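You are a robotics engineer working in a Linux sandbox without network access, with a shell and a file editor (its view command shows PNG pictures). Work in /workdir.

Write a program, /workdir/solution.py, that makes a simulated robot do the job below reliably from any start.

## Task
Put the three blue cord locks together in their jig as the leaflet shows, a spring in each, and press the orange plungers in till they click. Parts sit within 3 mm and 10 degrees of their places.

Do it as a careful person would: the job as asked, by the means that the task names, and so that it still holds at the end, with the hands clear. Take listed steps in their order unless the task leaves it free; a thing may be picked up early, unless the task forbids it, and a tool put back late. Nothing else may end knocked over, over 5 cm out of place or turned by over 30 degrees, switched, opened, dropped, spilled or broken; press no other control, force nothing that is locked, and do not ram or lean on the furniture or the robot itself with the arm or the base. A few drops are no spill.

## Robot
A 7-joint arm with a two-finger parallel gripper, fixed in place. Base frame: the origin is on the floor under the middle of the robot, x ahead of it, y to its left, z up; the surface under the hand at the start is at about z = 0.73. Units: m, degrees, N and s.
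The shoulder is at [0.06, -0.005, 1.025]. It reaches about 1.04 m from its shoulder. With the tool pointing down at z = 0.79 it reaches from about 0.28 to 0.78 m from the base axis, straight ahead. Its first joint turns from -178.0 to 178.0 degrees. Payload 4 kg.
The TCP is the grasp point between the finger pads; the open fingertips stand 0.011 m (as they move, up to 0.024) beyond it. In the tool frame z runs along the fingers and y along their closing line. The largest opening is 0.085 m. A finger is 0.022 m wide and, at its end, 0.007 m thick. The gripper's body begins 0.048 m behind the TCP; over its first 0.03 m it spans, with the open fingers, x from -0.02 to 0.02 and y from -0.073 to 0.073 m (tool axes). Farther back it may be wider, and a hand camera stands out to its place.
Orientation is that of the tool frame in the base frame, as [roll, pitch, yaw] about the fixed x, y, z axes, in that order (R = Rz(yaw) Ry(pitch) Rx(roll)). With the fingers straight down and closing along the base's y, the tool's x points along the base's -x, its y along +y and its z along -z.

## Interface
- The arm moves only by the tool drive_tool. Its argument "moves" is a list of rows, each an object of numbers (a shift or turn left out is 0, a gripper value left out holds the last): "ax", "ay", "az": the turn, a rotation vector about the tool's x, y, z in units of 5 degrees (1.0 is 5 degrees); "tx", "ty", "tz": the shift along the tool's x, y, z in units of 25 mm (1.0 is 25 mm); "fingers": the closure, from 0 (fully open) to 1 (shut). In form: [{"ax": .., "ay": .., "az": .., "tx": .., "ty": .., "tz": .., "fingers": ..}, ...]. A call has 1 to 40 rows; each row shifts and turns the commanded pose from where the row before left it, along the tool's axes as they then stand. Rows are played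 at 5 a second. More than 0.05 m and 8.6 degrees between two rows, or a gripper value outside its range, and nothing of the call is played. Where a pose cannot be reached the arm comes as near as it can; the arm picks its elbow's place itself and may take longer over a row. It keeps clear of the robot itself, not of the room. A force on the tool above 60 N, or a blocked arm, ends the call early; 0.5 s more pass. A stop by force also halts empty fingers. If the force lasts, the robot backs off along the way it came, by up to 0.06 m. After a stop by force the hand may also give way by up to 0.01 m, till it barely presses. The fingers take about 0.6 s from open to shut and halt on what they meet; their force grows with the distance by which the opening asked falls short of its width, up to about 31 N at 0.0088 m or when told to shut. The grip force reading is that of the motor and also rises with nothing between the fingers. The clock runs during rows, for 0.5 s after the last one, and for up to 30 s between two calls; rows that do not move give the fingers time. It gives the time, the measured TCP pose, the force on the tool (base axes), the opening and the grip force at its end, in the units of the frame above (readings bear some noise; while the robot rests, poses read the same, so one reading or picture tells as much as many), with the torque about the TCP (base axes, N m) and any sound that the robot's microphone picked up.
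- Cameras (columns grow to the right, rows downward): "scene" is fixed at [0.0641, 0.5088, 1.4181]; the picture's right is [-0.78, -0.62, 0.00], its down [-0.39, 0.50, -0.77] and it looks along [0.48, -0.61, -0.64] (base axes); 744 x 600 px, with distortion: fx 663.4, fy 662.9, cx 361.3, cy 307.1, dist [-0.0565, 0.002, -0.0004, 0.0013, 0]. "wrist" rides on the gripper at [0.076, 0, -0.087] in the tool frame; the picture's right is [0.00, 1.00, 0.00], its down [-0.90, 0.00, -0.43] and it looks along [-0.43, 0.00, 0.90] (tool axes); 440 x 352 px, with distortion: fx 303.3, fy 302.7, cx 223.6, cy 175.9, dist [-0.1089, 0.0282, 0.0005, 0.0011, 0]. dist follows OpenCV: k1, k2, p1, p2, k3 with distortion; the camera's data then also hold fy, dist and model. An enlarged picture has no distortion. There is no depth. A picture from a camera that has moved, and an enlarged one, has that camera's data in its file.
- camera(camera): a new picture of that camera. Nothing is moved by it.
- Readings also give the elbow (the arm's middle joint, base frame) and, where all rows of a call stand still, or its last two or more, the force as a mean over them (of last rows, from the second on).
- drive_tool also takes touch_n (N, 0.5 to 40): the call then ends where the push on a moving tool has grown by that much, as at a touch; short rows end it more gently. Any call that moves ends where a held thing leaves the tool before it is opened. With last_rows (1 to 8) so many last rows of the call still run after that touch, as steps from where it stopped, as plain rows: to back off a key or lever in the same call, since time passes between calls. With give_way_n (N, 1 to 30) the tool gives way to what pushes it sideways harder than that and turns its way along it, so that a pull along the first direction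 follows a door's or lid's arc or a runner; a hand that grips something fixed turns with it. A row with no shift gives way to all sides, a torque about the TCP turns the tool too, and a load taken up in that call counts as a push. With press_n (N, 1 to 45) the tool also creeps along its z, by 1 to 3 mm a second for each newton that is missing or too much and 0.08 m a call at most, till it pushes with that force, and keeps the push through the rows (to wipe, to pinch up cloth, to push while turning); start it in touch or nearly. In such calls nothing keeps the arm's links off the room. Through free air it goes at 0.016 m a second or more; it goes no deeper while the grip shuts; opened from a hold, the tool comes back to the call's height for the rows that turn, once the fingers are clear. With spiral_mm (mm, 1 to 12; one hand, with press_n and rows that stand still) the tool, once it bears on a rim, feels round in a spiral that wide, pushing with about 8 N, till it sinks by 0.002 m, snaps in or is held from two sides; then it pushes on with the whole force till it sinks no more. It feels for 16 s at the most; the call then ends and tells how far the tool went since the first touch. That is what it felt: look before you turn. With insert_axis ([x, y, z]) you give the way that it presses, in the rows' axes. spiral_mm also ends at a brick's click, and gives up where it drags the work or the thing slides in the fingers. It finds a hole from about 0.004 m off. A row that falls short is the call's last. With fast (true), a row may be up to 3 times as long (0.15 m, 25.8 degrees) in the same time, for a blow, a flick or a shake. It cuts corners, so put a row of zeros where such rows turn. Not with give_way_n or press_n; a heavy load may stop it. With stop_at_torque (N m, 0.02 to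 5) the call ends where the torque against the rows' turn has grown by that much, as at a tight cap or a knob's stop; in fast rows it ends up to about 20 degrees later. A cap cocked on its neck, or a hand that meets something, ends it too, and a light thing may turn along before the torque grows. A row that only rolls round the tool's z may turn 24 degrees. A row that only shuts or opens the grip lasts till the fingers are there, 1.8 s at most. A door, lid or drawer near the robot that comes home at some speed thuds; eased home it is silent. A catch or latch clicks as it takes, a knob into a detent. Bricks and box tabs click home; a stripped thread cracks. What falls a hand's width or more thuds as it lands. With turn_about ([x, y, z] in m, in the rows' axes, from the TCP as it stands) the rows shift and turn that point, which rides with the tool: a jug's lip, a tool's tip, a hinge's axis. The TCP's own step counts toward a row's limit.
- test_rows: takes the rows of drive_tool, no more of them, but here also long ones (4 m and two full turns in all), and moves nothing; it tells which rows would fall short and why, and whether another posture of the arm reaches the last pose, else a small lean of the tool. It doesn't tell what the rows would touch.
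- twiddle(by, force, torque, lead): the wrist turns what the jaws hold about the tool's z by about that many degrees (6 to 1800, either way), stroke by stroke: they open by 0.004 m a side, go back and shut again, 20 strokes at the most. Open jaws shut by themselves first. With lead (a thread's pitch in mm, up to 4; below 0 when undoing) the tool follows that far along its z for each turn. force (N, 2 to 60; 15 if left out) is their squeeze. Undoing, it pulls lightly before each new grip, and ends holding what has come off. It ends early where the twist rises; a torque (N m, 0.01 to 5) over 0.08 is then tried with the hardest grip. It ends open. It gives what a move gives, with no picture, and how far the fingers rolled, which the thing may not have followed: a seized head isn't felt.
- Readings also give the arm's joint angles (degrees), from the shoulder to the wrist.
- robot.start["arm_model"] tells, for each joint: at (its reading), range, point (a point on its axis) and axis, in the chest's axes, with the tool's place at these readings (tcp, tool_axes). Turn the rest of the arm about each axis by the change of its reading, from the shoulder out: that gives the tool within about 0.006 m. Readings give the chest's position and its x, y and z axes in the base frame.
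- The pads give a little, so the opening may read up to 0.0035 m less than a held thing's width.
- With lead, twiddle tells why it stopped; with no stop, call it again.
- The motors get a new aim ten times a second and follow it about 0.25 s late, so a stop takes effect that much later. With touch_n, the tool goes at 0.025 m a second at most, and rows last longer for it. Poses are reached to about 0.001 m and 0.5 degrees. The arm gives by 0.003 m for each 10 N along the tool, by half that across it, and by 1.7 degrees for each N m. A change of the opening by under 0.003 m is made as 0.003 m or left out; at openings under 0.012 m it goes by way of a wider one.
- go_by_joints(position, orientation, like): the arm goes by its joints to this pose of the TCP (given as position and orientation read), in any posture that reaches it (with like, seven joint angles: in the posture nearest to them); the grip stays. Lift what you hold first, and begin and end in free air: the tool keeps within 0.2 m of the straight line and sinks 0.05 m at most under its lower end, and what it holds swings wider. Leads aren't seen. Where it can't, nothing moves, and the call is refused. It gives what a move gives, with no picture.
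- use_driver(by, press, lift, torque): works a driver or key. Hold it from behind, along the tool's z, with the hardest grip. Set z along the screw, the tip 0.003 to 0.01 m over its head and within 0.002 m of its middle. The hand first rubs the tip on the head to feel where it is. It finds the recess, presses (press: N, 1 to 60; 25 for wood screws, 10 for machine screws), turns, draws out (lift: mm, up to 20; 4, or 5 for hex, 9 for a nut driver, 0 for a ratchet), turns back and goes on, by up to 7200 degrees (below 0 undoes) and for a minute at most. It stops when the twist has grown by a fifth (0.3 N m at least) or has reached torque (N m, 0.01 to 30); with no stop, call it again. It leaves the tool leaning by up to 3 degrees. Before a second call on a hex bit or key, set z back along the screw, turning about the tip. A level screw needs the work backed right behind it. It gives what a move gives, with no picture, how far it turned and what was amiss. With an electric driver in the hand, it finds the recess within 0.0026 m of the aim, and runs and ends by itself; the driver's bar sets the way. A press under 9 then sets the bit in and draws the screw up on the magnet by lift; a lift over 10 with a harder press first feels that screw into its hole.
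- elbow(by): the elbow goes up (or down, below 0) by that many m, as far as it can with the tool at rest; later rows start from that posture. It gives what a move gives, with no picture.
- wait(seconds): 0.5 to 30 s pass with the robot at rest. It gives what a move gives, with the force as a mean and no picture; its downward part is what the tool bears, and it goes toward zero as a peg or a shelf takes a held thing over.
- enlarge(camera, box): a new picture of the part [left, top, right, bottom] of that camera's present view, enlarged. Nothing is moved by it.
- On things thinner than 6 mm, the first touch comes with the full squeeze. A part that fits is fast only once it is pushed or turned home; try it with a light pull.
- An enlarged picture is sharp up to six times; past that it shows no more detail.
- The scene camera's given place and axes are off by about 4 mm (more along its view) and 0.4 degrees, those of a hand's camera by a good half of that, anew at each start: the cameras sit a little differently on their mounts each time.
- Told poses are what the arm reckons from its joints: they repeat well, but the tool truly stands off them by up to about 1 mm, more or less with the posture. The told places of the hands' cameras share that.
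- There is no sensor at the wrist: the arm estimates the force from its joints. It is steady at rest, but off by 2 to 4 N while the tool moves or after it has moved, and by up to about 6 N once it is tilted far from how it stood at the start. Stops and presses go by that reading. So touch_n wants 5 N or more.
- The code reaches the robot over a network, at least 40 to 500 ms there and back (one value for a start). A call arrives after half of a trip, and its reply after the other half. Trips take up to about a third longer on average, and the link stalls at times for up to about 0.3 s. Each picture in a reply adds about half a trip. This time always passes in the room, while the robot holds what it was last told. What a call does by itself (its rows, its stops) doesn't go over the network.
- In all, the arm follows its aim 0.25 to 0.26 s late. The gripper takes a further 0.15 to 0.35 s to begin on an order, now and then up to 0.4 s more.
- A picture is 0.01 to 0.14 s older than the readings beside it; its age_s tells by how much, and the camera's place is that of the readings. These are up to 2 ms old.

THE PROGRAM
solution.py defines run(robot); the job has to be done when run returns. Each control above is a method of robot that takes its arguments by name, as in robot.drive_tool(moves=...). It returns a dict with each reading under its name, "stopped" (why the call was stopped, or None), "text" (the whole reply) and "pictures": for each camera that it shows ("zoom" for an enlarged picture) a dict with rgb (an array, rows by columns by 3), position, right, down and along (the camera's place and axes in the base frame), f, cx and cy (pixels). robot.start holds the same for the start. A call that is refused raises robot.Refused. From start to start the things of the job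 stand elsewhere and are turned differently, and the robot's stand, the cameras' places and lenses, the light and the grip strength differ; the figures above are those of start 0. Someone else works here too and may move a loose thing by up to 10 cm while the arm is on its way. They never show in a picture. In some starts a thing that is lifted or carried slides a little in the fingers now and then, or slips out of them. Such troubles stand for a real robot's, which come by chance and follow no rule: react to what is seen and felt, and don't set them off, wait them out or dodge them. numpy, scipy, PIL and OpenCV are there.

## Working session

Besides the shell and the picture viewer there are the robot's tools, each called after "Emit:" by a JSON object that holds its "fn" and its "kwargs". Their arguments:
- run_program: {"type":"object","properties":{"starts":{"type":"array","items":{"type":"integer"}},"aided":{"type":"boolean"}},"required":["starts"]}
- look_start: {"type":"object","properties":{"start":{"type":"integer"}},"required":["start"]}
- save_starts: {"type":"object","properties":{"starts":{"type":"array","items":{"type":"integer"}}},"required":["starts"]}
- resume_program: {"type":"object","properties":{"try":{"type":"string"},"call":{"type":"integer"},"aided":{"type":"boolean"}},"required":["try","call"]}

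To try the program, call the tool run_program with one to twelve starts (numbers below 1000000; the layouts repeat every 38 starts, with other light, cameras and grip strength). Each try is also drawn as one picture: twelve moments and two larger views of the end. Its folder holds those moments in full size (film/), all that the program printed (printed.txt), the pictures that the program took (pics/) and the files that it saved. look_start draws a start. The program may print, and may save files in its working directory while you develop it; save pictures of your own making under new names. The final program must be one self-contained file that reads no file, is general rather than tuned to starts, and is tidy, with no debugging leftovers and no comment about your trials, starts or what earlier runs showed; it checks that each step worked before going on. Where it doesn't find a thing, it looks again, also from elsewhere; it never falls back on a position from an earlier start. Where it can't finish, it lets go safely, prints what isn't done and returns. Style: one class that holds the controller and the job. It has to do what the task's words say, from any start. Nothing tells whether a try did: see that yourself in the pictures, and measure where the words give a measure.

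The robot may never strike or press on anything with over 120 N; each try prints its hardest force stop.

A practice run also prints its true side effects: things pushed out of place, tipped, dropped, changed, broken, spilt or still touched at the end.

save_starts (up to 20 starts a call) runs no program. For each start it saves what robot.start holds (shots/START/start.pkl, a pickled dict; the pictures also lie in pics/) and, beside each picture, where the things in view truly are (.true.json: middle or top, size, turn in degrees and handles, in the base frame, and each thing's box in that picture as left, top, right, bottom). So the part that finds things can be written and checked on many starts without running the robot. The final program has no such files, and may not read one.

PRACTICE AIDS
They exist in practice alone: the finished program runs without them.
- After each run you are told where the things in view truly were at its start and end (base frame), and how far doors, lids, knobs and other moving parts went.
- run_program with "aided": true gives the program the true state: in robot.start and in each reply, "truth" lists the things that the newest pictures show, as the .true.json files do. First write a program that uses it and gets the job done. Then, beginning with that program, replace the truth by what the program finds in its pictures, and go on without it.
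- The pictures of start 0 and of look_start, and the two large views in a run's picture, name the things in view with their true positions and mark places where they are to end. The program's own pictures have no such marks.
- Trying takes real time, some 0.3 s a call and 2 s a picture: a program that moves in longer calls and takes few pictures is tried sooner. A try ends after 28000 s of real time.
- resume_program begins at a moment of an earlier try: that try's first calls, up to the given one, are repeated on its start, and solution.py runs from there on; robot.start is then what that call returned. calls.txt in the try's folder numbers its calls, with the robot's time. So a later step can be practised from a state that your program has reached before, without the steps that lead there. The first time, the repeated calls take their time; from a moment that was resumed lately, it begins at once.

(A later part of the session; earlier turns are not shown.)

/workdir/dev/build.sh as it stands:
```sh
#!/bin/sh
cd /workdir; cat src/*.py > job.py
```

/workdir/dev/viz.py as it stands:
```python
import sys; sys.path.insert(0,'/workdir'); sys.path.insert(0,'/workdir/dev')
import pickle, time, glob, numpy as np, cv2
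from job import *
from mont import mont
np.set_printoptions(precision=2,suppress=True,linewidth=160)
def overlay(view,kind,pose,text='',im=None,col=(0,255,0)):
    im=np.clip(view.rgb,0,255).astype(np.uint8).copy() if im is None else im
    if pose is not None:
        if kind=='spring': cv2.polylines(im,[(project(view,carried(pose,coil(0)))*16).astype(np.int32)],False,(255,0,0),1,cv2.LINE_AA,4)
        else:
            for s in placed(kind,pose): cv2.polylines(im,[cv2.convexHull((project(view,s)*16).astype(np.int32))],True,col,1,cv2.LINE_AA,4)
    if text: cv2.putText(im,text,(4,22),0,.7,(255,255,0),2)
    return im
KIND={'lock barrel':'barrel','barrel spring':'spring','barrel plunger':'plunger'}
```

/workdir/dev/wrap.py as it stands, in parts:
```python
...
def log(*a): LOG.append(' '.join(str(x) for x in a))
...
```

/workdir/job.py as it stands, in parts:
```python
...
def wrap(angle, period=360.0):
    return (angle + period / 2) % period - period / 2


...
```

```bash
        spots = [spot for spot in self.read_views([self.wide_view()]) if np.linalg.norm(spot.xy - xy[:2]) < radius]
        for spot in [spot for spot in spots if self.is_new(spot)][:4]:
            self.check_spot(spot, from_here=True)

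    def search_near(self, gone):
        """Looks for a part around the place from which it has gone."""
        self.set_opening(FULL_OPENING)
        self.duds = []
        self.look_at(np.array([*gone.xy, TABLE]), 380, slants=(8, -10, -25))
        self.gather(self.read_views([self.wide_view()]), 3)
        if self.missing("spring") > 0 and np.linalg.norm(gone.xy - self.jig[:2, 3]) < 220:
            self.scan_jig()

    # ----- Picking up and putting down -----

    def plan_grasp(self, part):
        """The best way to take a part, or None."""
        options = []
        for spare, gap, penalty in ((7, 8, 0), (4, 6, 1), (2, 4, 2), (1, 3, 3.5)):
            if any(option.cost < penalty + (0 if option.direct else -99) for option in options):
                break
            for grasp in grasps(part.kind, part.pose, self.heights(spare, without=part), gap):
                grasp.cost += penalty + self.turning_to(grasp.tool) / 300
                grasp.cost += abs(wrap(yaw_and_tilt(grasp.tool)[0] - bearing(grasp.tool[:3, 3]))) / 400
                options.append(grasp)
        return min(options, key=lambda option: option.cost, default=None)

    def view_part(self, part, grasp):
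        """Measures a part anew from two places over its grasp; tells whether it is still there."""
        heights, points = self.travel_heights(), self.moving_points()
        rays = []
        for back, aside in ((110, 45), (60, 0)):
            options = [shifted(grasp.tool, -back * grasp.tool[:3, 2] + side * aside * grasp.tool[:3, 1]) for side in (1, -1)]
            options = [shifted(pose, max(-headroom(heights, pose, points), 0) * Z) for pose in options]
            options = [pose for pose in options if reachable(pose)]
            if options:
                self.travel(min(options, key=lambda pose: np.linalg.norm(pose[:3, 3] - SHOULDER) + 5 * pose[2, 3]))
            else:
                self.look_at(middle(part.kind, part.pose), back + 130)
            if aside:
                self.look_round(middle(part.kind, part.pose), 100)
            pose = self.examine(part.kind, middle(part.kind, part.pose), 12)
            if pose is None:
                continue
            part.pose, camera = pose, (self.tool @ self.told_camera @ self.mount)[:3, 3]
            rays.append((camera, unit(middle(part.kind, pose) - camera)))
        if len(rays) == 2:
            (first, first_way), (second, second_way) = rays
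            lengths = np.linalg.lstsq(np.c_[first_way, -second_way], second - first, rcond=None)[0]
            crossing = second + lengths[1] * second_way
            change = crossing - middle(part.kind, part.pose)
            if (np.linalg.norm(first + lengths[0] * first_way - crossing) < 1.5 and 3.5 < abs(change[2]) < 25
                    and crossing[2] > TABLE + 4 and (map_value(self.heights(15, without=part), crossing) > TABLE)):
                part.pose = shifted(part.pose, change)
        return pose is not None

    def pick(self, part, grasp):
        """Takes a part in the hand and lifts it; returns the grasp that was used."""
        self.set_opening(FULL_OPENING)
        for _ in range(3):
            if not self.view_part(part, grasp):
                self.lose(part)
            viewed, grasp = grasp, self.plan_grasp(part)
            if grasp is None:
                raise RuntimeError(f"the fingers have no room at a {part.kind}")
            if np.abs(viewed.tool - grasp.tool)[:3, :3].max() < 0.6:
                break
        self.set_opening(grasp.width + 2 * grasp.gap)
        above = shifted(grasp.tool, (GRIP_DEPTH[part.kind] + 16) * Z)
        self.travel(above)
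        self.settle(above, within=0.5)
        for _ in range(2):
            if not self.straight(grasp.tool, step=4, touch_n=8):
                self.settle(grasp.tool, within=0.5)
                break
        if self.tool[2, 3] > grasp.tool[2, 3] + 2.5:
            raise RuntimeError(f"the fingers met something at a {part.kind}")
        self.set_opening(0)
        if not -4.5 < self.width - grasp.width < 2.5:
            self.set_opening(grasp.width + 2 * grasp.gap)
            self.rise(35)
            self.lose(part)
        grip = np.linalg.inv(self.tool) @ grasp.part
        grip[1, 3] -= middle(part.kind, grip)[1]
        self.held = Record(kind=part.kind, grip=grip, width=grasp.width, failures=part.failures)
        self.forget(part)
        self.rise(30)
        return grasp

    def lose(self, part):
        self.forget(part)
        self.last_seen.append(Record(kind=part.kind, xy=middle(part.kind, part.pose)[:2]))
        raise RuntimeError(f"a {part.kind} is not where it was")

    def measure_grip(self):
        """Measures how the held part sits between the pads; tells whether it could."""
        kind, axes = self.held.kind, self.tool[:3, :3]
        guess = self.held_pose()
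        view = self.zoom(middle(kind, guess), HEIGHT[kind] + 22)
        if kind == "spring":
            fit = find_coil(view, [guess], 8, [5 * axes[:, 1]])
        else:
            fit = fit_outline(view, kind, guess, [2, 1, 0.7, 1, 2, 4], axes)
            if fit.score < 0.85:
                guesses = [tipped(kind, guess, angle * axes[:, 1]) for angle in range(-30, 31, 10)]
                slid = find_shape(view, kind, guesses, 10, [4, 1, 6, 1, 15, 5], axes)
                fit = slid if slid.score > fit.score + 0.05 else fit
        if fit.score > 0.5:
            self.held.grip = np.linalg.inv(self.tool) @ fit.pose
        return fit.score > 0.5

    def free_place(self, rest):
        """The tool's pose that puts the held part, with that lean, on a free and handy piece of table."""
        kind, grip = self.held.kind, self.held.grip
        heights = self.heights(12)
        free = cv2.distanceTransform((self.bare & (self.heights(0) <= TABLE)).astype(np.uint8), cv2.DIST_L2, 5)
        spots = self.jig[:2, 3] + np.mgrid[-200:201:20, -300:301:20].reshape(2, -1).T
        reach = np.linalg.norm(spots - SHOULDER[:2], axis=1)
        costs = (np.linalg.norm(spots - self.tool[:2, 3], axis=1) / 2 + np.linalg.norm(spots - self.jig[:2, 3], axis=1) / 2
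                 + 8 * np.maximum(60 - map_value(free, spots), 0) + 10 * np.maximum(np.abs(reach - 520) - 130, 0))
        tilt = wrap(rest - lean_of(tool_axes(0) @ grip[:3, 2], 0))
        hand = hand_points(self.held.width, self.held.width + 14)
        for spot in spots[np.argsort(costs)][:60]:
            options = []
            for offset in range(-135, 136, 15):
                axes = tool_axes(bearing(spot) + offset, tilt)
                tool = resting(kind, axes @ grip[:3, :3], spot, TABLE) @ np.linalg.inv(grip)
                if (map_value(free, spot) > 25 and reachable(tool, 10) and reachable(shifted(tool, 70 * Z), 10)
                        and headroom(heights, tool, hand) > -1):
                    sideways = abs(abs(offset) - 90) * (3 if abs(rest) > 25 or abs(tilt) > 35 else 0.2)
                    options.append((self.turning_to(tool) + sideways, tool))
            if options:
                return min(options, key=lambda option: option[0])[1]
        raise RuntimeError("there is no free place on the table")

    def put_down(self, rest=0.0):
        """Sets the held part on the table with that lean."""
        kind = self.held.kind
        self.measure_grip()
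        for _ in range(3):
            goal = self.free_place(rest)
            self.travel(shifted(goal, 70 * Z))
            self.look_round(carried(goal, FINGERTIP * Z), 90)
            pose = goal @ self.held.grip
            if map_value(self.heights(20), middle(kind, pose)) <= TABLE:
                break
        self.measure_grip()
        tilt = wrap(rest - lean_of(tool_axes(0) @ self.held.grip[:3, 2], 0))
        axes = tool_axes(yaw_and_tilt(goal)[0], np.clip(tilt, -42, 60))
        pose = resting(kind, axes @ self.held.grip[:3, :3], middle(kind, pose), TABLE)
        goal = pose @ np.linalg.inv(self.held.grip)
        self.straight(shifted(goal, 12 * Z), step=12)
        self.settle(shifted(goal, 12 * Z), within=0.6)
        self.straight(shifted(goal, -0.8 * Z), step=2, touch_n=6)
        self.parts.append(Record(kind=kind, pose=pose, failures=self.held.failures))
        self.release(14)

    def release(self, room):
        width, self.held = self.held.width, None
        self.set_opening(width + room)
        self.rise(30)

    # ----- Assembling -----

    def seat(self, kind, index):
        pose = self.locks[index].get("barrel", socket_pose(self.jig, index))
        return pose_of([*pose[:2, 3], SEAT[kind]], turn(heading(pose[:3, 0]) * Z))

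    def find_seated(self, kind, index):
        """The pose of a barrel or plunger in a lock, or None."""
        seat = self.seat(kind, index)
        view = self.zoom(carried(seat, 24 * Z), 56)
        hidden = view.hidden
        fit = find_shape(view, "seated " + kind, [seat], 3, [1.5, 1.5, 0.4, 0.3, 0.3, 2], hidden=hidden)
        there = fit.score > 0.6 and np.linalg.norm(fit.pose[:3, 3] - seat[:3, 3]) < 3
        return fit.pose if there and (kind == "plunger" or mouth_first(view, fit.pose)) else None

    def check_lock(self, kind, index):
        """Looks whether a part is in its place in a lock, and notes it if so."""
        seat = self.seat(kind, index)
        along = heading(self.jig[:3, 0])
        if kind == "spring":
            self.set_opening(40)
            self.look_at(carried(seat, 16 * Z), 180, [3], [along, along + 180])
            view = self.zoom(carried(seat, 16 * Z), 26)
            fit = match_coil(view, spun(seat, 60), 2.5)[0]
            pose = fit.pose if fit.score > 0.5 else None
        else:
            self.look_at(carried(seat, 24 * Z), 190, [22], [along, along + 180])
            pose = self.find_seated(kind, index)
        if pose is not None:
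            self.locks[index][kind] = pose
        return pose is not None

    def tool_for(self, pose):
        """The tool's pose that has the held part at an upright pose, or turned by half a turn from it."""
        grip = self.held.grip
        if self.held.kind == "spring":
            across = unit(np.cross(grip[:3, 2], -Y))
            grip = pose_of(grip[:3, 3], np.c_[across, np.cross(grip[:3, 2], across), grip[:3, 2]])
        options = [pose @ pose_of(axes=turn(yaw * Z)) @ np.linalg.inv(grip) for yaw in (0, 180)]
        return min(options, key=lambda tool: self.turning_to(tool) + 1000 * (not reachable(tool)))

    def grip_is_fit(self):
        """Whether enough of the held part stands out, straight enough, to go into the jig."""
        kind = self.held.kind
        hand = carried(np.linalg.inv(self.held.grip), hand_points(self.held.width, self.held.width))
        needed = {"barrel": SOCKET_DEPTH + 2, "spring": 3.5, "plunger": RIM - SEAT["plunger"] + 1}[kind]
        return hand[:, 2].min() > needed and -self.held.grip[2, 2] > np.cos(np.radians(25))

    def insert(self, index):
        """Puts the held part into a lock and lets go of it there."""
        kind = self.held.kind
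        mouth = PLATE + SOCKET_DEPTH if kind == "barrel" else RIM
        seat = self.seat(kind, index)
        self.travel(self.tool_for(shifted(seat, (mouth + 55 - seat[2, 3]) * Z)))
        if not self.measure_grip() or not self.grip_is_fit():
            raise RuntimeError(f"the {kind} sits badly in the fingers")
        if kind == "barrel":
            fit = self.find_socket(seat, 3)
            found = fit.pose if fit.score > 0.6 else None
        else:
            found = self.find_seated("barrel", index)
        if found is None:
            raise RuntimeError(f"the way for the {kind} is not clear")
        seat[:2, 3] = middle("socket" if kind == "barrel" else "barrel", found)[:2]
        for offset in [(0, 0), (0, 0), (1.8, 0), (-1.8, 0), (0, 1.3), (0, -1.3), (3.5, 0), (-3.5, 0)]:
            aim = seat @ pose_of([*offset, 0])
            over = shifted(aim, (mouth + 5 - aim[2, 3]) * Z)
            self.straight(self.tool_for(over), step=12)
            if not self.measure_grip() or not self.grip_is_fit():
                raise RuntimeError(f"the {kind} sits badly in the fingers")
            self.settle(self.tool_for(over), self.held.grip[:3, 3])
            if self.lower_into(aim):
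                self.release(10)
                return
        raise RuntimeError(f"the {kind} does not go in")

    def lower_into(self, seat):
        """Lowers the held part till it is home; if it is not, draws it out again."""
        kind, goal = self.held.kind, self.tool_for(seat)
        if kind == "spring":
            goal = shifted(goal, (RIM + 1.5 - carried(goal, self.moving_points()[:-32])[:, 2].min()) * Z)
        start = self.tool
        for push in (6, 9):
            self.straight(shifted(goal, (0 if kind == "spring" else -2) * Z), step=2, touch_n=push)
            if self.tool[2, 3] < goal[2, 3] + {"barrel": 2, "spring": 1, "plunger": 3}[kind]:
                return True
        self.straight(start, step=4)
        return False

    def press(self, index):
        """Pushes a plunger down with the shut fingertips till it clicks."""
        self.check_lock("plunger", index)
        top = carried(self.locks[index]["plunger"], HEIGHT["plunger"] * Z)
        along = heading(self.jig[:3, 0])
        goal = min((pose_of(top + FINGERTIP * Z, tool_axes(yaw)) for yaw in (along, along + 180)), key=self.turning_to)
        self.set_opening(0)
        self.travel(shifted(goal, 14 * Z))
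        self.settle(shifted(goal, 6 * Z), within=0.5)
        unloaded = self.force[2]
        self.straight(shifted(goal, -4 * Z), step=1.5, touch_n=8)
        for _ in range(25):
            if "snap" in self.reply["text"] or "click" in self.reply["text"]:
                self.clicked.add(index)
                break
            if self.force[2] - unloaded > 34:
                break
            self.play([{"tz": 1.5 / 25}])
        self.rise(30)

    def in_the_way(self, part):
        along, across, _ = carried(np.linalg.inv(self.jig), middle(part.kind, part.pose))
        return abs(along) < 90 and abs(across) < (30 if part.kind == "spring" else 38)

    def choose(self, kind):
        """The part to handle next and its grasp: one that is on the jig, one of that kind, or one beside such."""
        wanted = [part for part in self.parts if part.kind == kind]
        beside = [part for part in self.parts if part.kind != kind
                  and any(np.linalg.norm(part.pose[:2, 3] - other.pose[:2, 3]) < 70 for other in wanted)]
        for group in ([part for part in self.parts if self.in_the_way(part) and part.failures < 4], wanted, beside):
            plans = []
            for part in sorted(group, key=lambda part: (part.failures, np.linalg.norm(part.pose - self.jig))):
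                grasp = self.plan_grasp(part)
                if grasp:
                    plans.append((grasp.cost + 3 * part.failures, part, grasp))
                    if plans[-1][0] < 3:
                        break
            if plans:
                return min(plans, key=lambda plan: plan[0])[1:]
        return None

    def advance(self, kind, index):
        """One step toward having a part of that kind in a lock."""
        while self.last_seen:
            gone = self.last_seen.pop()
            if gone.kind == kind and np.linalg.norm(gone.xy - self.seat(kind, index)[:2, 3]) < 25:
                if self.check_lock(kind, index):
                    return
            if self.missing(gone.kind) > 0:
                self.search_near(gone)
        choice = self.choose(kind)
        if choice is None:
            self.set_opening(FULL_OPENING)
            self.duds, self.parts = [], []
            self.take_stock(self.survey(np.random.uniform(-40, 30)))
            return
        part, grasp = choice
        part.failures += 1
        grasp = self.pick(part, grasp)
        if part.kind != kind or not grasp.direct or any(self.in_the_way(other) and other.failures < 4 for other in self.parts):
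            self.put_down(grasp.rest)
            return
        self.insert(index)
        if not self.check_lock(kind, index):
            self.last_seen.append(Record(kind=kind, xy=self.seat(kind, index)[:2, 3]))

    def recover(self):
        """Gets the hand free and empty after a step that failed."""
        try:
            if headroom(self.travel_heights(), self.tool, self.moving_points()) < 0:
                self.rise(30)
            if self.held:
                lean = lean_of(self.held_pose()[:3, 2], yaw_and_tilt(self.tool)[0])
                self.put_down(0.0 if abs(lean) < 45 else next_leans(self.held.kind, lean)[1][0])
        except (RuntimeError, self.robot.Refused) as trouble:
            print("While recovering:", trouble)

    def attempt(self, step, done, tries):
        for _ in range(tries):
            if done():
                break
            try:
                step()
            except (RuntimeError, self.robot.Refused) as trouble:
                print("Trying again:", trouble)
                self.recover()

    def run(self):
        self.attempt(lambda: self.take_stock(self.find_jig()), lambda: self.jig is not None, 2)
        if self.jig is not None:
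            for kind, index in product(KINDS, range(3)):
                if len(self.locks[index]) == KINDS.index(kind):
                    self.attempt(lambda: self.advance(kind, index), lambda: kind in self.locks[index], 12)
            for index in range(3):
                if "plunger" in self.locks[index]:
                    self.attempt(lambda: self.press(index), lambda: index in self.clicked, 3)
        self.finish()

    def finish(self):
        """Lets go, takes the hand clear and tells what is not done."""
        self.attempt(self.recover, lambda: not self.held, 2)
        self.attempt(lambda: self.rise(60), lambda: self.tool[2, 3] > RIM + 110, 3)
        for index, lock in enumerate(self.locks):
            lacking = [kind for kind in KINDS if kind not in lock]
            if lacking:
                print(f"Not done: lock {index + 1} lacks its {', '.join(lacking)}.")
            elif index not in self.clicked:
                print(f"Not done: lock {index + 1} was pressed but not heard to click.")
        if len(self.clicked) == 3:
            print("All three cord locks are together.")


def run(robot):
    CordLockJob(robot).run()
E
dev/build.sh
cat > dev/wrap.py <<'E'
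"""dev wrapper: logs calls and draws fits"""
import sys, os, time, pickle, traceback
sys.path.insert(0,'/workdir'); sys.path.insert(0,'/workdir/dev')
import numpy as np, cv2
import job
from job import *
from viz import overlay
np.set_printoptions(precision=1,suppress=True,linewidth=200)
LOG=[]; FITS=[]; DEPTH=[0]; CUR=[None]; TAG=['']
def log(*a): LOG.append(' '.join(str(x) for x in a))
def pstr(p):
    return '%s ax%s h%.0f'%(p[:3,3],np.round(p[:3,2],2).tolist(),heading(p[:3,0]))
def hook(name,getkind):
    f=getattr(job,name)
    def g(view,*a,**k):
        DEPTH[0]+=1
        try: r=f(view,*a,**k)
        finally: DEPTH[0]-=1
        if DEPTH[0]==0:
            fit=r[0] if isinstance(r,list) else r; kind=getkind(a); n=len(FITS)
            FITS.append(dict(fn=name,tag=TAG[0],kind=kind,args=a if name!='match_coil' else a,kw=k,rgb=view.rgb.astype(np.uint8),camera=view.camera,lens=view.lens,hidden=np.packbits(view.hidden),pose=fit.pose.copy(),score=fit.score,tool=CUR[0].tool))
            FITS[-1]['args']=[x for x in a if not(isinstance(x,np.ndarray) and x.dtype==bool)]; FITS[-1]['kw']={q:v for q,v in k.items() if q!='hidden'}
            log('    #%d %s %s %.2f %s'%(n,TAG[0],kind,fit.score,pstr(fit.pose)))
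        return r
    setattr(job,name,g)
for n in('find_resting','find_shape','fit_outline'): hook(n,lambda a:a[0])
for n in('find_coil','match_coil'): hook(n,lambda a:'spring')
class Dev(CordLockJob):
    wides=[]
    def take_readings(s,r):
        super().take_readings(r); CUR[0]=s
        known=('time','position','orientation','contact_force','wrist_torque','width','grip_force','joint angles','elbow','joints allow','chest','mean force')
        ex=[l for l in r['text'].split('\n') if not l.startswith(known)]
        if ex or r['stopped']: log('      t%.0f'%r['time'],s.tool[:3,3],'F',s.force,'w%.1f'%s.width,r['stopped'],str(ex)[:200])
    def read_views(s,views):
        s.wides.append([dict(rgb=v.rgb.astype(np.uint8),camera=v.camera,lens=v.lens,hidden=np.packbits(v.hidden)) for v in views])
        r=super().read_views(views); log('    wide%d'%(len(s.wides)-1),[(x.kind[0],*x.xy.astype(int).tolist(),round(float(x.strength),2)) for x in r[:12]]); return r
def trace(name,after=None):
    f=getattr(Dev,name)
    def g(s,*a,**k):
        old=TAG[0]; TAG[0]=name
        if after is None: log('t%.0f'%s.reply['time'],name,*[x.kind+str(middle(x.kind,x.pose) if hasattr(x,'pose') else x.xy) if hasattr(x,'kind') else x for x in a if isinstance(x,(int,float,str)) or hasattr(x,'kind')])
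        try: r=f(s,*a,**k)
        except Exception as e:
            if not getattr(e,'seen',0): log('  !!',name,repr(e)[:200],s.tool[:3,3],s.joints); e.seen=1
            raise
        finally: TAG[0]=old
        if after: log('  ',name,after(s,r,*a))
        return r
    setattr(Dev,name,g)
for n in 'survey scan_jig search_near pick put_down insert check_lock press recover check_spot'.split(): trace(n)
trace('calibrate',lambda s,r,*a:(r,s.jig is not None and pstr(s.jig),s.mount[:3,3],np.round(Rotation.from_matrix(s.mount[:3,:3]).as_rotvec(degrees=True),2).tolist(),'leaflet',pstr(s.leaflet)))
trace('plan_grasp',lambda s,r,p:r and '%s %s yaw/tilt %s gap %d direct %s rest %d cost %.1f'%(p.kind,carried(r.tool,24*Z),np.array(yaw_and_tilt(r.tool)),r.gap,r.direct,r.rest,r.cost))
trace('measure_grip',lambda s,r:(r,pstr(s.held.grip),'w%.1f'%s.width))
trace('lower_into',lambda s,r,seat:(r,'foot-seat',s.held_pose()[:3,3]-seat[:3,3],'F',s.force))
def main(robot,cls=Dev):
    t0=time.time(); j=cls(robot)
    try: j.run()
    except Exception: log(traceback.format_exc()); print(traceback.format_exc()[-700:])
    log('end t%.0f real %.0f cpu %.0f'%(j.reply['time'],time.time()-t0,time.process_time())); print(LOG[-1])
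    open('log.txt','w').write('\n'.join(LOG)+'\n')
    pickle.dump(dict(fits=FITS,wides=j.wides,jig=j.jig,leaflet=j.leaflet),open('fits.pkl','wb'))
E
cat > solution.py <<'E'
import sys; sys.path.insert(0,'/workdir/dev')
from wrap import *
def run(robot): main(robot)
E
cat > dev/show.py <<'E'
from viz import *
def load(d): return pickle.load(open(d+'/fits.pkl','rb'))
def V(f): return Record(rgb=f['rgb'].astype(np.float32),camera=f['camera'],lens=f['lens'],hidden=np.unpackbits(f['hidden'])[:f['rgb'][...,0].size].reshape(f['rgb'].shape[:2])>0)
def pic(f,n):
    v=V(f); im=overlay(v,f['kind'],f['pose'],'%s %s %.2f'%(n,f['tag'][:9],f['score']))
    cv2.drawContours(im,cv2.findContours(v.hidden.astype(np.uint8),cv2.RETR_LIST,1)[0],-1,(255,0,255),1); return im
if __name__=='__main__':
    D=load(sys.argv[1]); ims=[]
    for a in sys.argv[2:]:
        if a[0]=='w':
            for f in D['wides'][int(a[1:])]:
                im=f['rgb'].copy(); cv2.drawContours(im,cv2.findContours(V(f).hidden.astype(np.uint8),cv2.RETR_LIST,1)[0],-1,(255,0,255),1); ims.append(im)
        elif a[0].isdigit():
            r=[int(x) for x in a.split('-')]
            ims+=[pic(D['fits'][n],n) for n in range(r[0],min(r[-1]+1,len(D['fits'])))]
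        else: ims+=[pic(f,n) for n,f in enumerate(D['fits']) if f['tag']==a]
    c=min(len(ims),4) if len(ims)<=8 else 6 if len(ims)<=24 else 8; w=min(440,1600//c); mont(ims,cols=c,w=w,h=w*4//5)
E
python3 -c "import job"; df -h /workdir | tail -1
```

```text
/dev/vda        252G  1.8G   80G   3% /
```

Emit:
{"fn": "run_program", "kwargs": {"starts": [7]}}

```text
start 7: the program ran to its end; ended at 471 s after 379 calls; force stops 0; side effects: none; picture: runs/010_start7/film.png
truly, at the start (base frame, m): lock barrel middle [0.589, 0.036, 0.748], turned 44.0 degrees; barrel spring middle [0.502, -0.152, 0.738], turned -176.0 degrees; lock barrel middle [0.454, -0.022, 0.748], turned 125.0 degrees; barrel spring middle [0.7, -0.175, 0.738], turned -35.0 degrees; lock barrel middle [0.572, 0.168, 0.748], turned 107.0 degrees; barrel spring middle [0.706, -0.109, 0.738], turned -18.0 degrees; barrel plunger middle [0.711, 0.02, 0.746], turned 65.0 degrees; barrel plunger middle [0.718, -0.038, 0.746], turned 131.0 degrees; barrel plunger middle [0.463, -0.124, 0.746], turned 124.0 degrees; peg block middle [0.528, -0.02, 0.739], turned -90.0 degrees
truly, at the end (base frame, m): lock barrel middle [0.658, -0.074, 0.756], turned 92.0 degrees; lock barrel middle [0.658, -0.02, 0.756], turned 88.0 degrees; lock barrel middle [0.658, 0.035, 0.756], turned 90.0 degrees; barrel plunger middle [0.658, -0.02, 0.773], turned 89.0 degrees; barrel plunger middle [0.658, -0.074, 0.773], turned 92.0 degrees; barrel plunger middle [0.658, 0.035, 0.773], turned 91.0 degrees; peg block middle [0.528, -0.02, 0.739], turned -90.0 degrees; barrel lock leaflet middle [0.901, 0.064, 0.863], turned -83.0 degrees; red buckle socket middle [0.633, 0.398, 0.736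], turned -82.0 degrees
All three cord locks are together.
end t470 real 410 cpu 33
```

```bash
cd /workdir
cut -c1-190 runs/010_start7/log.txt | awk 'NR<=62 || (NR>=100 && NR<=122) || NR>=180'
```

```text
t0 survey 0
    #0 calibrate socket 0.80 [656.7 -73.5 738.3] ax[-0.0, -0.0, 1.0] h89
    #1 calibrate socket 0.81 [656.6 -19.2 738.3] ax[-0.0, 0.0, 1.0] h91
    #2 calibrate socket 0.85 [656.6  35.8 738.3] ax[-0.0, 0.0, 1.0] h91
    #3 calibrate socket 0.82 [656.1 -73.7 738.5] ax[-0.0, 0.0, 1.0] h90
    #4 calibrate socket 0.86 [656.  -19.  738.5] ax[-0.0, -0.0, 1.0] h91
    #5 calibrate socket 0.87 [655.9  35.9 738.4] ax[-0.0, -0.0, 1.0] h91
    #6 calibrate socket 0.86 [655.4 -75.2 738.4] ax[0.0, 0.0, 1.0] h91
    #7 calibrate socket 0.80 [655.3 -20.9 738.3] ax[0.0, -0.0, 1.0] h90
    #8 calibrate socket 0.87 [655.2  33.5 738.4] ax[0.0, 0.0, 1.0] h90
    #9 calibrate socket 0.88 [659.1 -77.3 738.4] ax[-0.0, 0.0, 1.0] h90
    #10 calibrate socket 0.84 [659.  -22.6 738.4] ax[-0.0, 0.0, 1.0] h89
    #11 calibrate socket 0.85 [659.   32.1 738.5] ax[-0.0, -0.0, 1.0] h90
    #12 calibrate socket 0.83 [658.4 -77.  738.3] ax[-0.0, -0.0, 1.0] h89
    #13 calibrate socket 0.79 [658.2 -22.4 738.3] ax[-0.0, -0.0, 1.0] h89
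    #14 calibrate socket 0.84 [658.2  32.1 738.3] ax[-0.0, 0.0, 1.0] h91
   calibrate (True, '[658.  -20.3 738. ] ax[0.0, 0.0, 1.0] h90', array([-2. , -1.7,  2.3]), [0.12, 0.16, 0.09], 'leaflet', '[806.8  55.4 730. ] ax[0.0, 0.0, 1.0] h6')
    wide0 [('b', 590, 36, 0.84), ('b', 456, -22, 0.89), ('b', 572, 169, 0.79), ('p', 712, 23, 0.65), ('p', 463, -122, 0.64), ('s', 698, -173, 0.51), ('s', 705, -109, 0.49), ('s', 503, -150, 
t47 check_spot barrel[590.  36.]
    #15 check_spot barrel 0.84 [589.2  35.7 730. ] ax[0.0, 0.0, 1.0] h44
t53 check_spot barrel[456. -22.]
    #16 check_spot barrel 0.86 [453.7 -22.2 730. ] ax[0.0, 0.0, 1.0] h126
t56 check_spot barrel[572. 169.]
    #17 check_spot barrel 0.91 [572.  167.9 730. ] ax[0.0, 0.0, 1.0] h108
t59 check_spot spring[ 698. -173.]
    #18 check_spot spring 0.88 [ 699.7 -174.8  730. ] ax[0.0, 0.0, 1.0] h0
t64 check_spot spring[ 705. -109.]
    #19 check_spot spring 0.88 [ 706.1 -108.8  730. ] ax[0.0, 0.0, 1.0] h150
t66 check_spot spring[ 503. -150.]
    #20 check_spot spring 0.87 [ 502. -152.  730.] ax[0.0, 0.0, 1.0] h180
t70 check_spot plunger[712.  23.]
    #21 check_spot plunger 0.87 [710.9  20.2 730. ] ax[-0.0, -0.0, 1.0] h66
t74 check_spot plunger[ 463. -122.]
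    #22 check_spot plunger 0.87 [ 462.7 -124.   730. ] ax[-0.0, -0.0, 1.0] h123
t78 check_spot plunger[718. -33.]
    #23 check_spot plunger 0.86 [717.7 -38.1 730. ] ax[-0.0, -0.0, 1.0] h129
   plan_grasp barrel [589.2  35.7 754. ] yaw/tilt [43.6  0. ] gap 8 direct True rest 0 cost 0.2
t83 pick barrel[589.2  35.7 748. ]
    wide1 [('b', 588, 35, 0.84), ('b', 570, 168, 0.84), ('b', 460, -17, 0.89), ('p', 705, 27, 0.58), ('p', 470, -112, 0.73), ('s', 703, 35, 0.25), ('s', 507, 45, 0.29), ('s', 504, -141, 0.27
t87 check_spot spring[507.  45.]
    #24 check_spot spring 0.31 [517.6  59.3 736. ] ax[0.0, -1.0, 0.0] h0
t87 check_spot spring[550.  51.]
    #25 check_spot spring 0.32 [543.4  59.2 736. ] ax[0.0, -1.0, 0.0] h0
t87 check_spot spring[680.  68.]
    #26 check_spot spring 0.34 [677.6  79.8 736. ] ax[0.0, -1.0, 0.0] h0
    #27 pick barrel 0.85 [588.6  36.  730. ] ax[-0.0, 0.0, 1.0] h44
    #28 pick barrel 0.90 [588.8  35.4 729.9] ax[0.0, 0.0, 1.0] h45
   plan_grasp barrel [588.9  35.4 753.9] yaw/tilt [44.5  0. ] gap 8 direct True rest 0 cost 0.1
t104 insert 0
    #29 measure_grip barrel 0.76 [658.6 -73.6 804.8] ax[0.01, 0.03, 1.0] h86
    #30 measure_grip barrel 0.75 [659.  -75.1 800.2] ax[-0.01, -0.07, 1.0] h90
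   measure_grip (True, '[-0.7  0.3 48.3] ax[0.04, 0.01, -1.0] h4', 'w18.7')
    #31 insert socket 0.77 [657.9 -74.6 738.1] ax[0.0, -0.0, 1.0] h90
    #32 measure_grip barrel 0.75 [657.8 -76.  754. ] ax[0.0, 0.01, 1.0] h89
    #33 measure_grip barrel 0.73 [658.3 -77.3 749.5] ax[-0.01, -0.1, 1.0] h94
   measure_grip (True, '[-2.1  0.5 48.4] ax[0.05, 0.02, -1.0] h6', 'w18.7')
   lower_into (True, 'foot-seat', array([ 0.1, -2. , -0.3]), 'F', array([-0.9, -1.7,  3.5]))
t118 check_lock barrel 0
    #34 check_lock seated barrel 0.78 [657.8 -74.9 738. ] ax[0.0, 0.0, 1.0] h94
   plan_grasp barrel [453.8 -22.2 754. ] yaw/tilt [125.6   0. ] gap 8 direct True rest 0 cost 0.4
t120 pick barrel[453.7 -22.2 748. ]
    wide2 [('b', 454, -23, 0.85), ('s', 528, -66, 0.76), ('s', 506, -82, 0.57), ('p', 455, -114, 0.35), ('s', 506, 47, 0.35), ('s', 381, -33, 0.44), ('s', 399, -58, 0.47), ('s', 498, -144, 0
   measure_grip (True, '[-0.4  1.  49.6] ax[-0.01, -0.01, -1.0] h2', 'w18.7')
   lower_into (True, 'foot-seat', array([-0. , -0.9, -1.3]), 'F', array([ 1.1, -0.4,  3. ]))
t193 check_lock barrel 2
    #55 check_lock seated barrel 0.83 [657.6  35.  738. ] ax[0.0, 0.0, 1.0] h92
   plan_grasp spring [ 706.1 -108.8  737. ] yaw/tilt [0. 0.] gap 8 direct True rest 0 cost 0.3
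t194 pick spring[ 706.1 -108.8  738. ]
    wide4 [('p', 710, 20, 0.86), ('p', 716, -38, 0.76), ('p', 474, -122, 0.8), ('s', 706, -106, 0.64), ('s', 706, -168, 0.28), ('s', 501, -153, 0.21), ('s', 557, -87, 0.21), ('s', 521, -148,
    #56 pick spring 0.85 [ 705.9 -108.3  730. ] ax[0.0, 0.0, 1.0] h-90
    #57 pick spring 0.84 [ 705.9 -109.3  730. ] ax[0.0, 0.0, 1.0] h0
   plan_grasp spring [ 705.9 -109.3  737. ] yaw/tilt [0. 0.] gap 8 direct True rest 0 cost 0.0
t217 insert 0
    #58 measure_grip spring 0.67 [658.4 -75.6 828.9] ax[-0.0, -0.0, 1.0] h-116
   measure_grip (True, '[ 0.9 -0.3 31.1] ax[-0.0, 0.01, -1.0] h30', 'w12.0')
    #59 insert seated barrel 0.87 [658.3 -74.8 738. ] ax[-0.0, -0.0, 1.0] h95
    #60 measure_grip spring 0.76 [657.6 -74.5 778.4] ax[0.0, -0.0, 1.0] h-86
   measure_grip (True, '[ 0.6  0.2 31.1] ax[-0.0, 0.01, -1.0] h0', 'w12.0')
   lower_into (True, 'foot-seat', array([ 0.1,  0.4, 28.1]), 'F', array([-0.3,  1.8,  0.7]))
t230 check_lock spring 0
    #61 check_lock spring 0.80 [657.8 -73.4 741. ] ax[0.0, 0.0, 1.0] h34
   plan_grasp spring [ 699.7 -174.8  737. ] yaw/tilt [-90.   0.] gap 8 direct True rest 0 cost 0.2
t233 pick spring[ 699.7 -174.8  738. ]
    wide5 [('p', 718, -38, 0.88), ('p', 711, 22, 0.8), ('s', 698, -174, 0.51), ('p', 481, -135, 0.5), ('s', 498, -147, 0.32), ('s', 514, -160, 0.27), ('s', 530, 28, 0.19), ('s', 546, 41, 0.1
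    #62 pick spring 0.89 [ 699.5 -174.8  730. ] ax[0.0, 0.0, 1.0] h0
   measure_grip (True, '[-0.3 -0.4 48.2] ax[-0.11, -0.01, -0.99] h178', 'w18.7')
   lower_into (True, 'foot-seat', array([ 0.3,  0.7, -0.2]), 'F', array([-0.8,  0.7,  2.6]))
t378 check_lock plunger 1
    #89 check_lock seated plunger 0.96 [658.2 -19.2 757.6] ax[-0.0, -0.0, 1.0] h89
   plan_grasp plunger [ 462.7 -124.1  752. ] yaw/tilt [-57.   0.] gap 8 direct True rest 0 cost 0.3
t380 pick plunger[ 462.7 -124.1  746. ]
    wide9 [('p', 462, -123, 0.77), ('s', 549, -87, 0.22), ('s', 502, -86, 0.21), ('s', 397, -186, 0.22), ('s', 401, -134, 0.19), ('s', 322, -108, 0.34), ('s', 358, -142, 0.16), ('s', 376, -1
t387 check_spot spring[549. -87.]
    #90 check_spot spring 0.28 [542.1 -69.9 736. ] ax[0.0, -1.0, 0.0] h-0
t387 check_spot spring[ 397. -186.]
    #91 check_spot spring 0.36 [ 366.  -179.2  736. ] ax[0.63, -0.78, 0.0] h39
t387 check_spot spring[ 401. -134.]
    #92 check_spot spring 0.39 [ 373.4 -138.2  736. ] ax[0.84, 0.54, 0.0] h123
t387 check_spot spring[ 376. -135.]
    #93 check_spot spring 0.40 [ 373. -141.  736.] ax[0.87, 0.5, 0.0] h-60
    #94 pick plunger 0.95 [ 462.2 -124.2  730. ] ax[-0.0, 0.0, 1.0] h124
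    #95 pick plunger 0.95 [ 462.5 -124.2  730. ] ax[-0.0, 0.0, 1.0] h124
   plan_grasp plunger [ 462.4 -124.2  752. ] yaw/tilt [-55.5   0. ] gap 8 direct True rest 0 cost 0.2
t405 insert 2
    #96 measure_grip plunger 0.74 [657.7  34.5 828.2] ax[0.01, 0.03, 1.0] h92
    #97 measure_grip plunger 0.81 [657.6  35.1 826.7] ax[0.01, 0.07, 1.0] h93
   measure_grip (True, '[-0.6 -0.3 46.8] ax[-0.07, -0.02, -1.0] h179', 'w18.7')
    #98 insert seated barrel 0.86 [657.6  35.2 738.1] ax[0.0, 0.0, 1.0] h92
    #99 measure_grip plunger 0.71 [656.9  34.7 779.1] ax[0.0, 0.01, 1.0] h92
    #100 measure_grip plunger 0.76 [656.9  34.9 778.7] ax[0.0, 0.02, 1.0] h92
   measure_grip (True, '[-0.2 -0.3 47.3] ax[-0.08, -0.02, -1.0] h178', 'w18.7')
   lower_into (True, 'foot-seat', array([ 1.1, -0.1, -1.1]), 'F', array([-1.5,  0.5,  4.3]))
t421 check_lock plunger 2
    #101 check_lock seated plunger 0.96 [658.5  35.9 757.6] ax[-0.0, -0.0, 1.0] h91
t422 press 0
t422 check_lock plunger 0
    #102 check_lock seated plunger 0.96 [658.3 -73.6 757.6] ax[0.0, -0.0, 1.0] h92
      t433 [658.8 -73.4 813.9] F [-1.7  1.8  2.8] w0.0 stopped in row 7: the force on the tool changed by as much as was asked; the commanded pose now lies on the row's line, as far along as
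      t440 [660.5 -73.5 812.5] F [-4.   1.7 18.5] w0.0 None ['heard: snap']
t441 press 1
t441 check_lock plunger 1
    #103 check_lock seated plunger 0.96 [658.2 -19.2 757.6] ax[-0.0, -0.0, 1.0] h89
      t453 [660.5 -19.4 812.4] F [-3.5  0.2 19. ] w0.0 None ['heard: snap']
t454 press 2
t454 check_lock plunger 2
    #104 check_lock seated plunger 0.96 [658.4  35.9 757.6] ax[0.0, -0.0, 1.0] h91
      t468 [659.7  35.3 812.4] F [-5.5  1.1 18.5] w0.0 None ['heard: snap']
end t470 real 410 cpu 33
```

View /workdir/runs/010_start7/film.png

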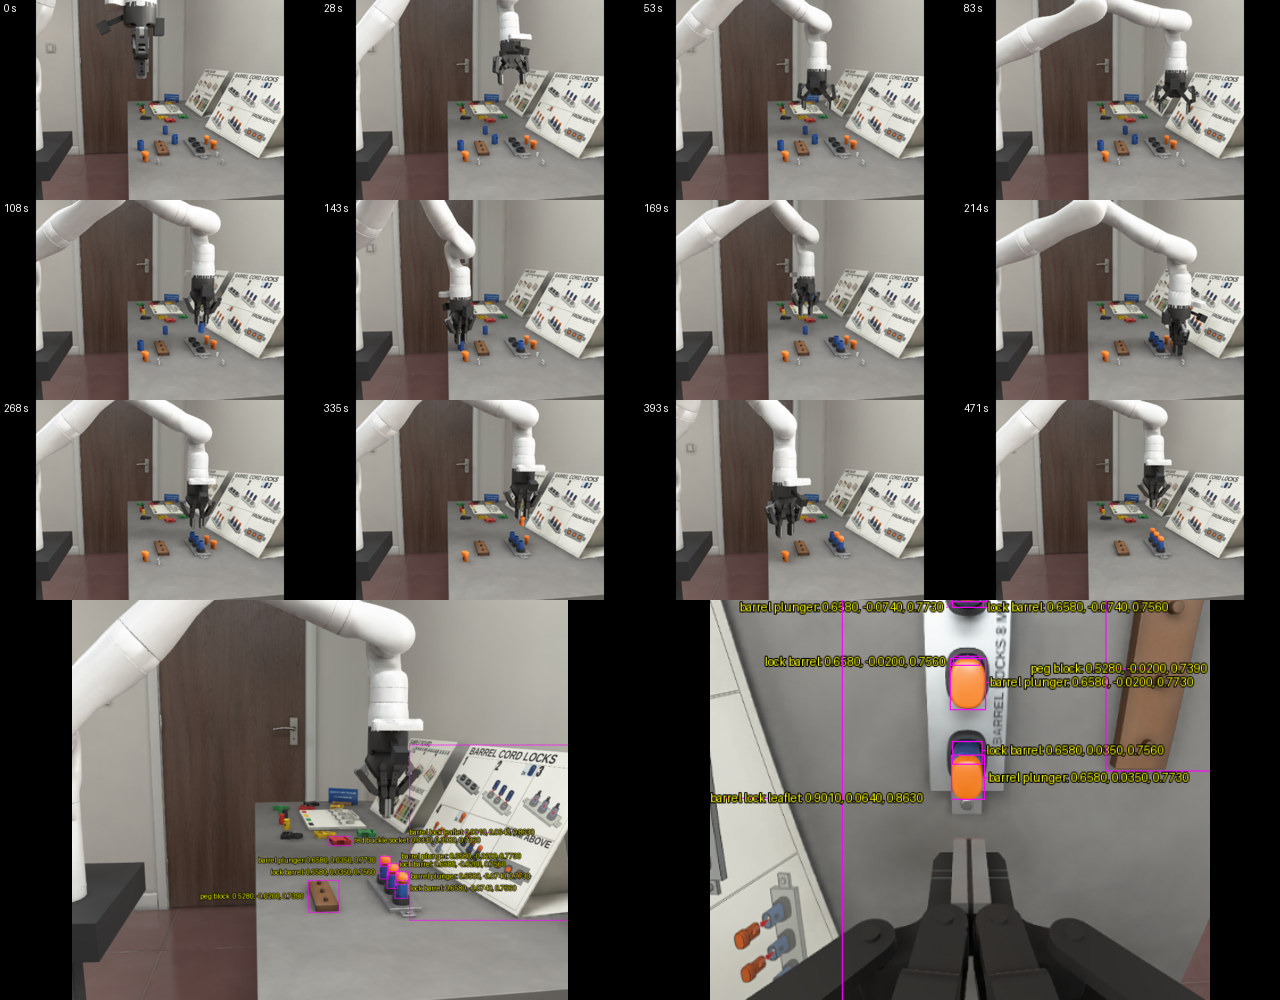

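```bash
cd /workdir; python3 dev/show.py runs/010_start7 29 32 34 58 60 61 96 99
```

```text
(no output)
```

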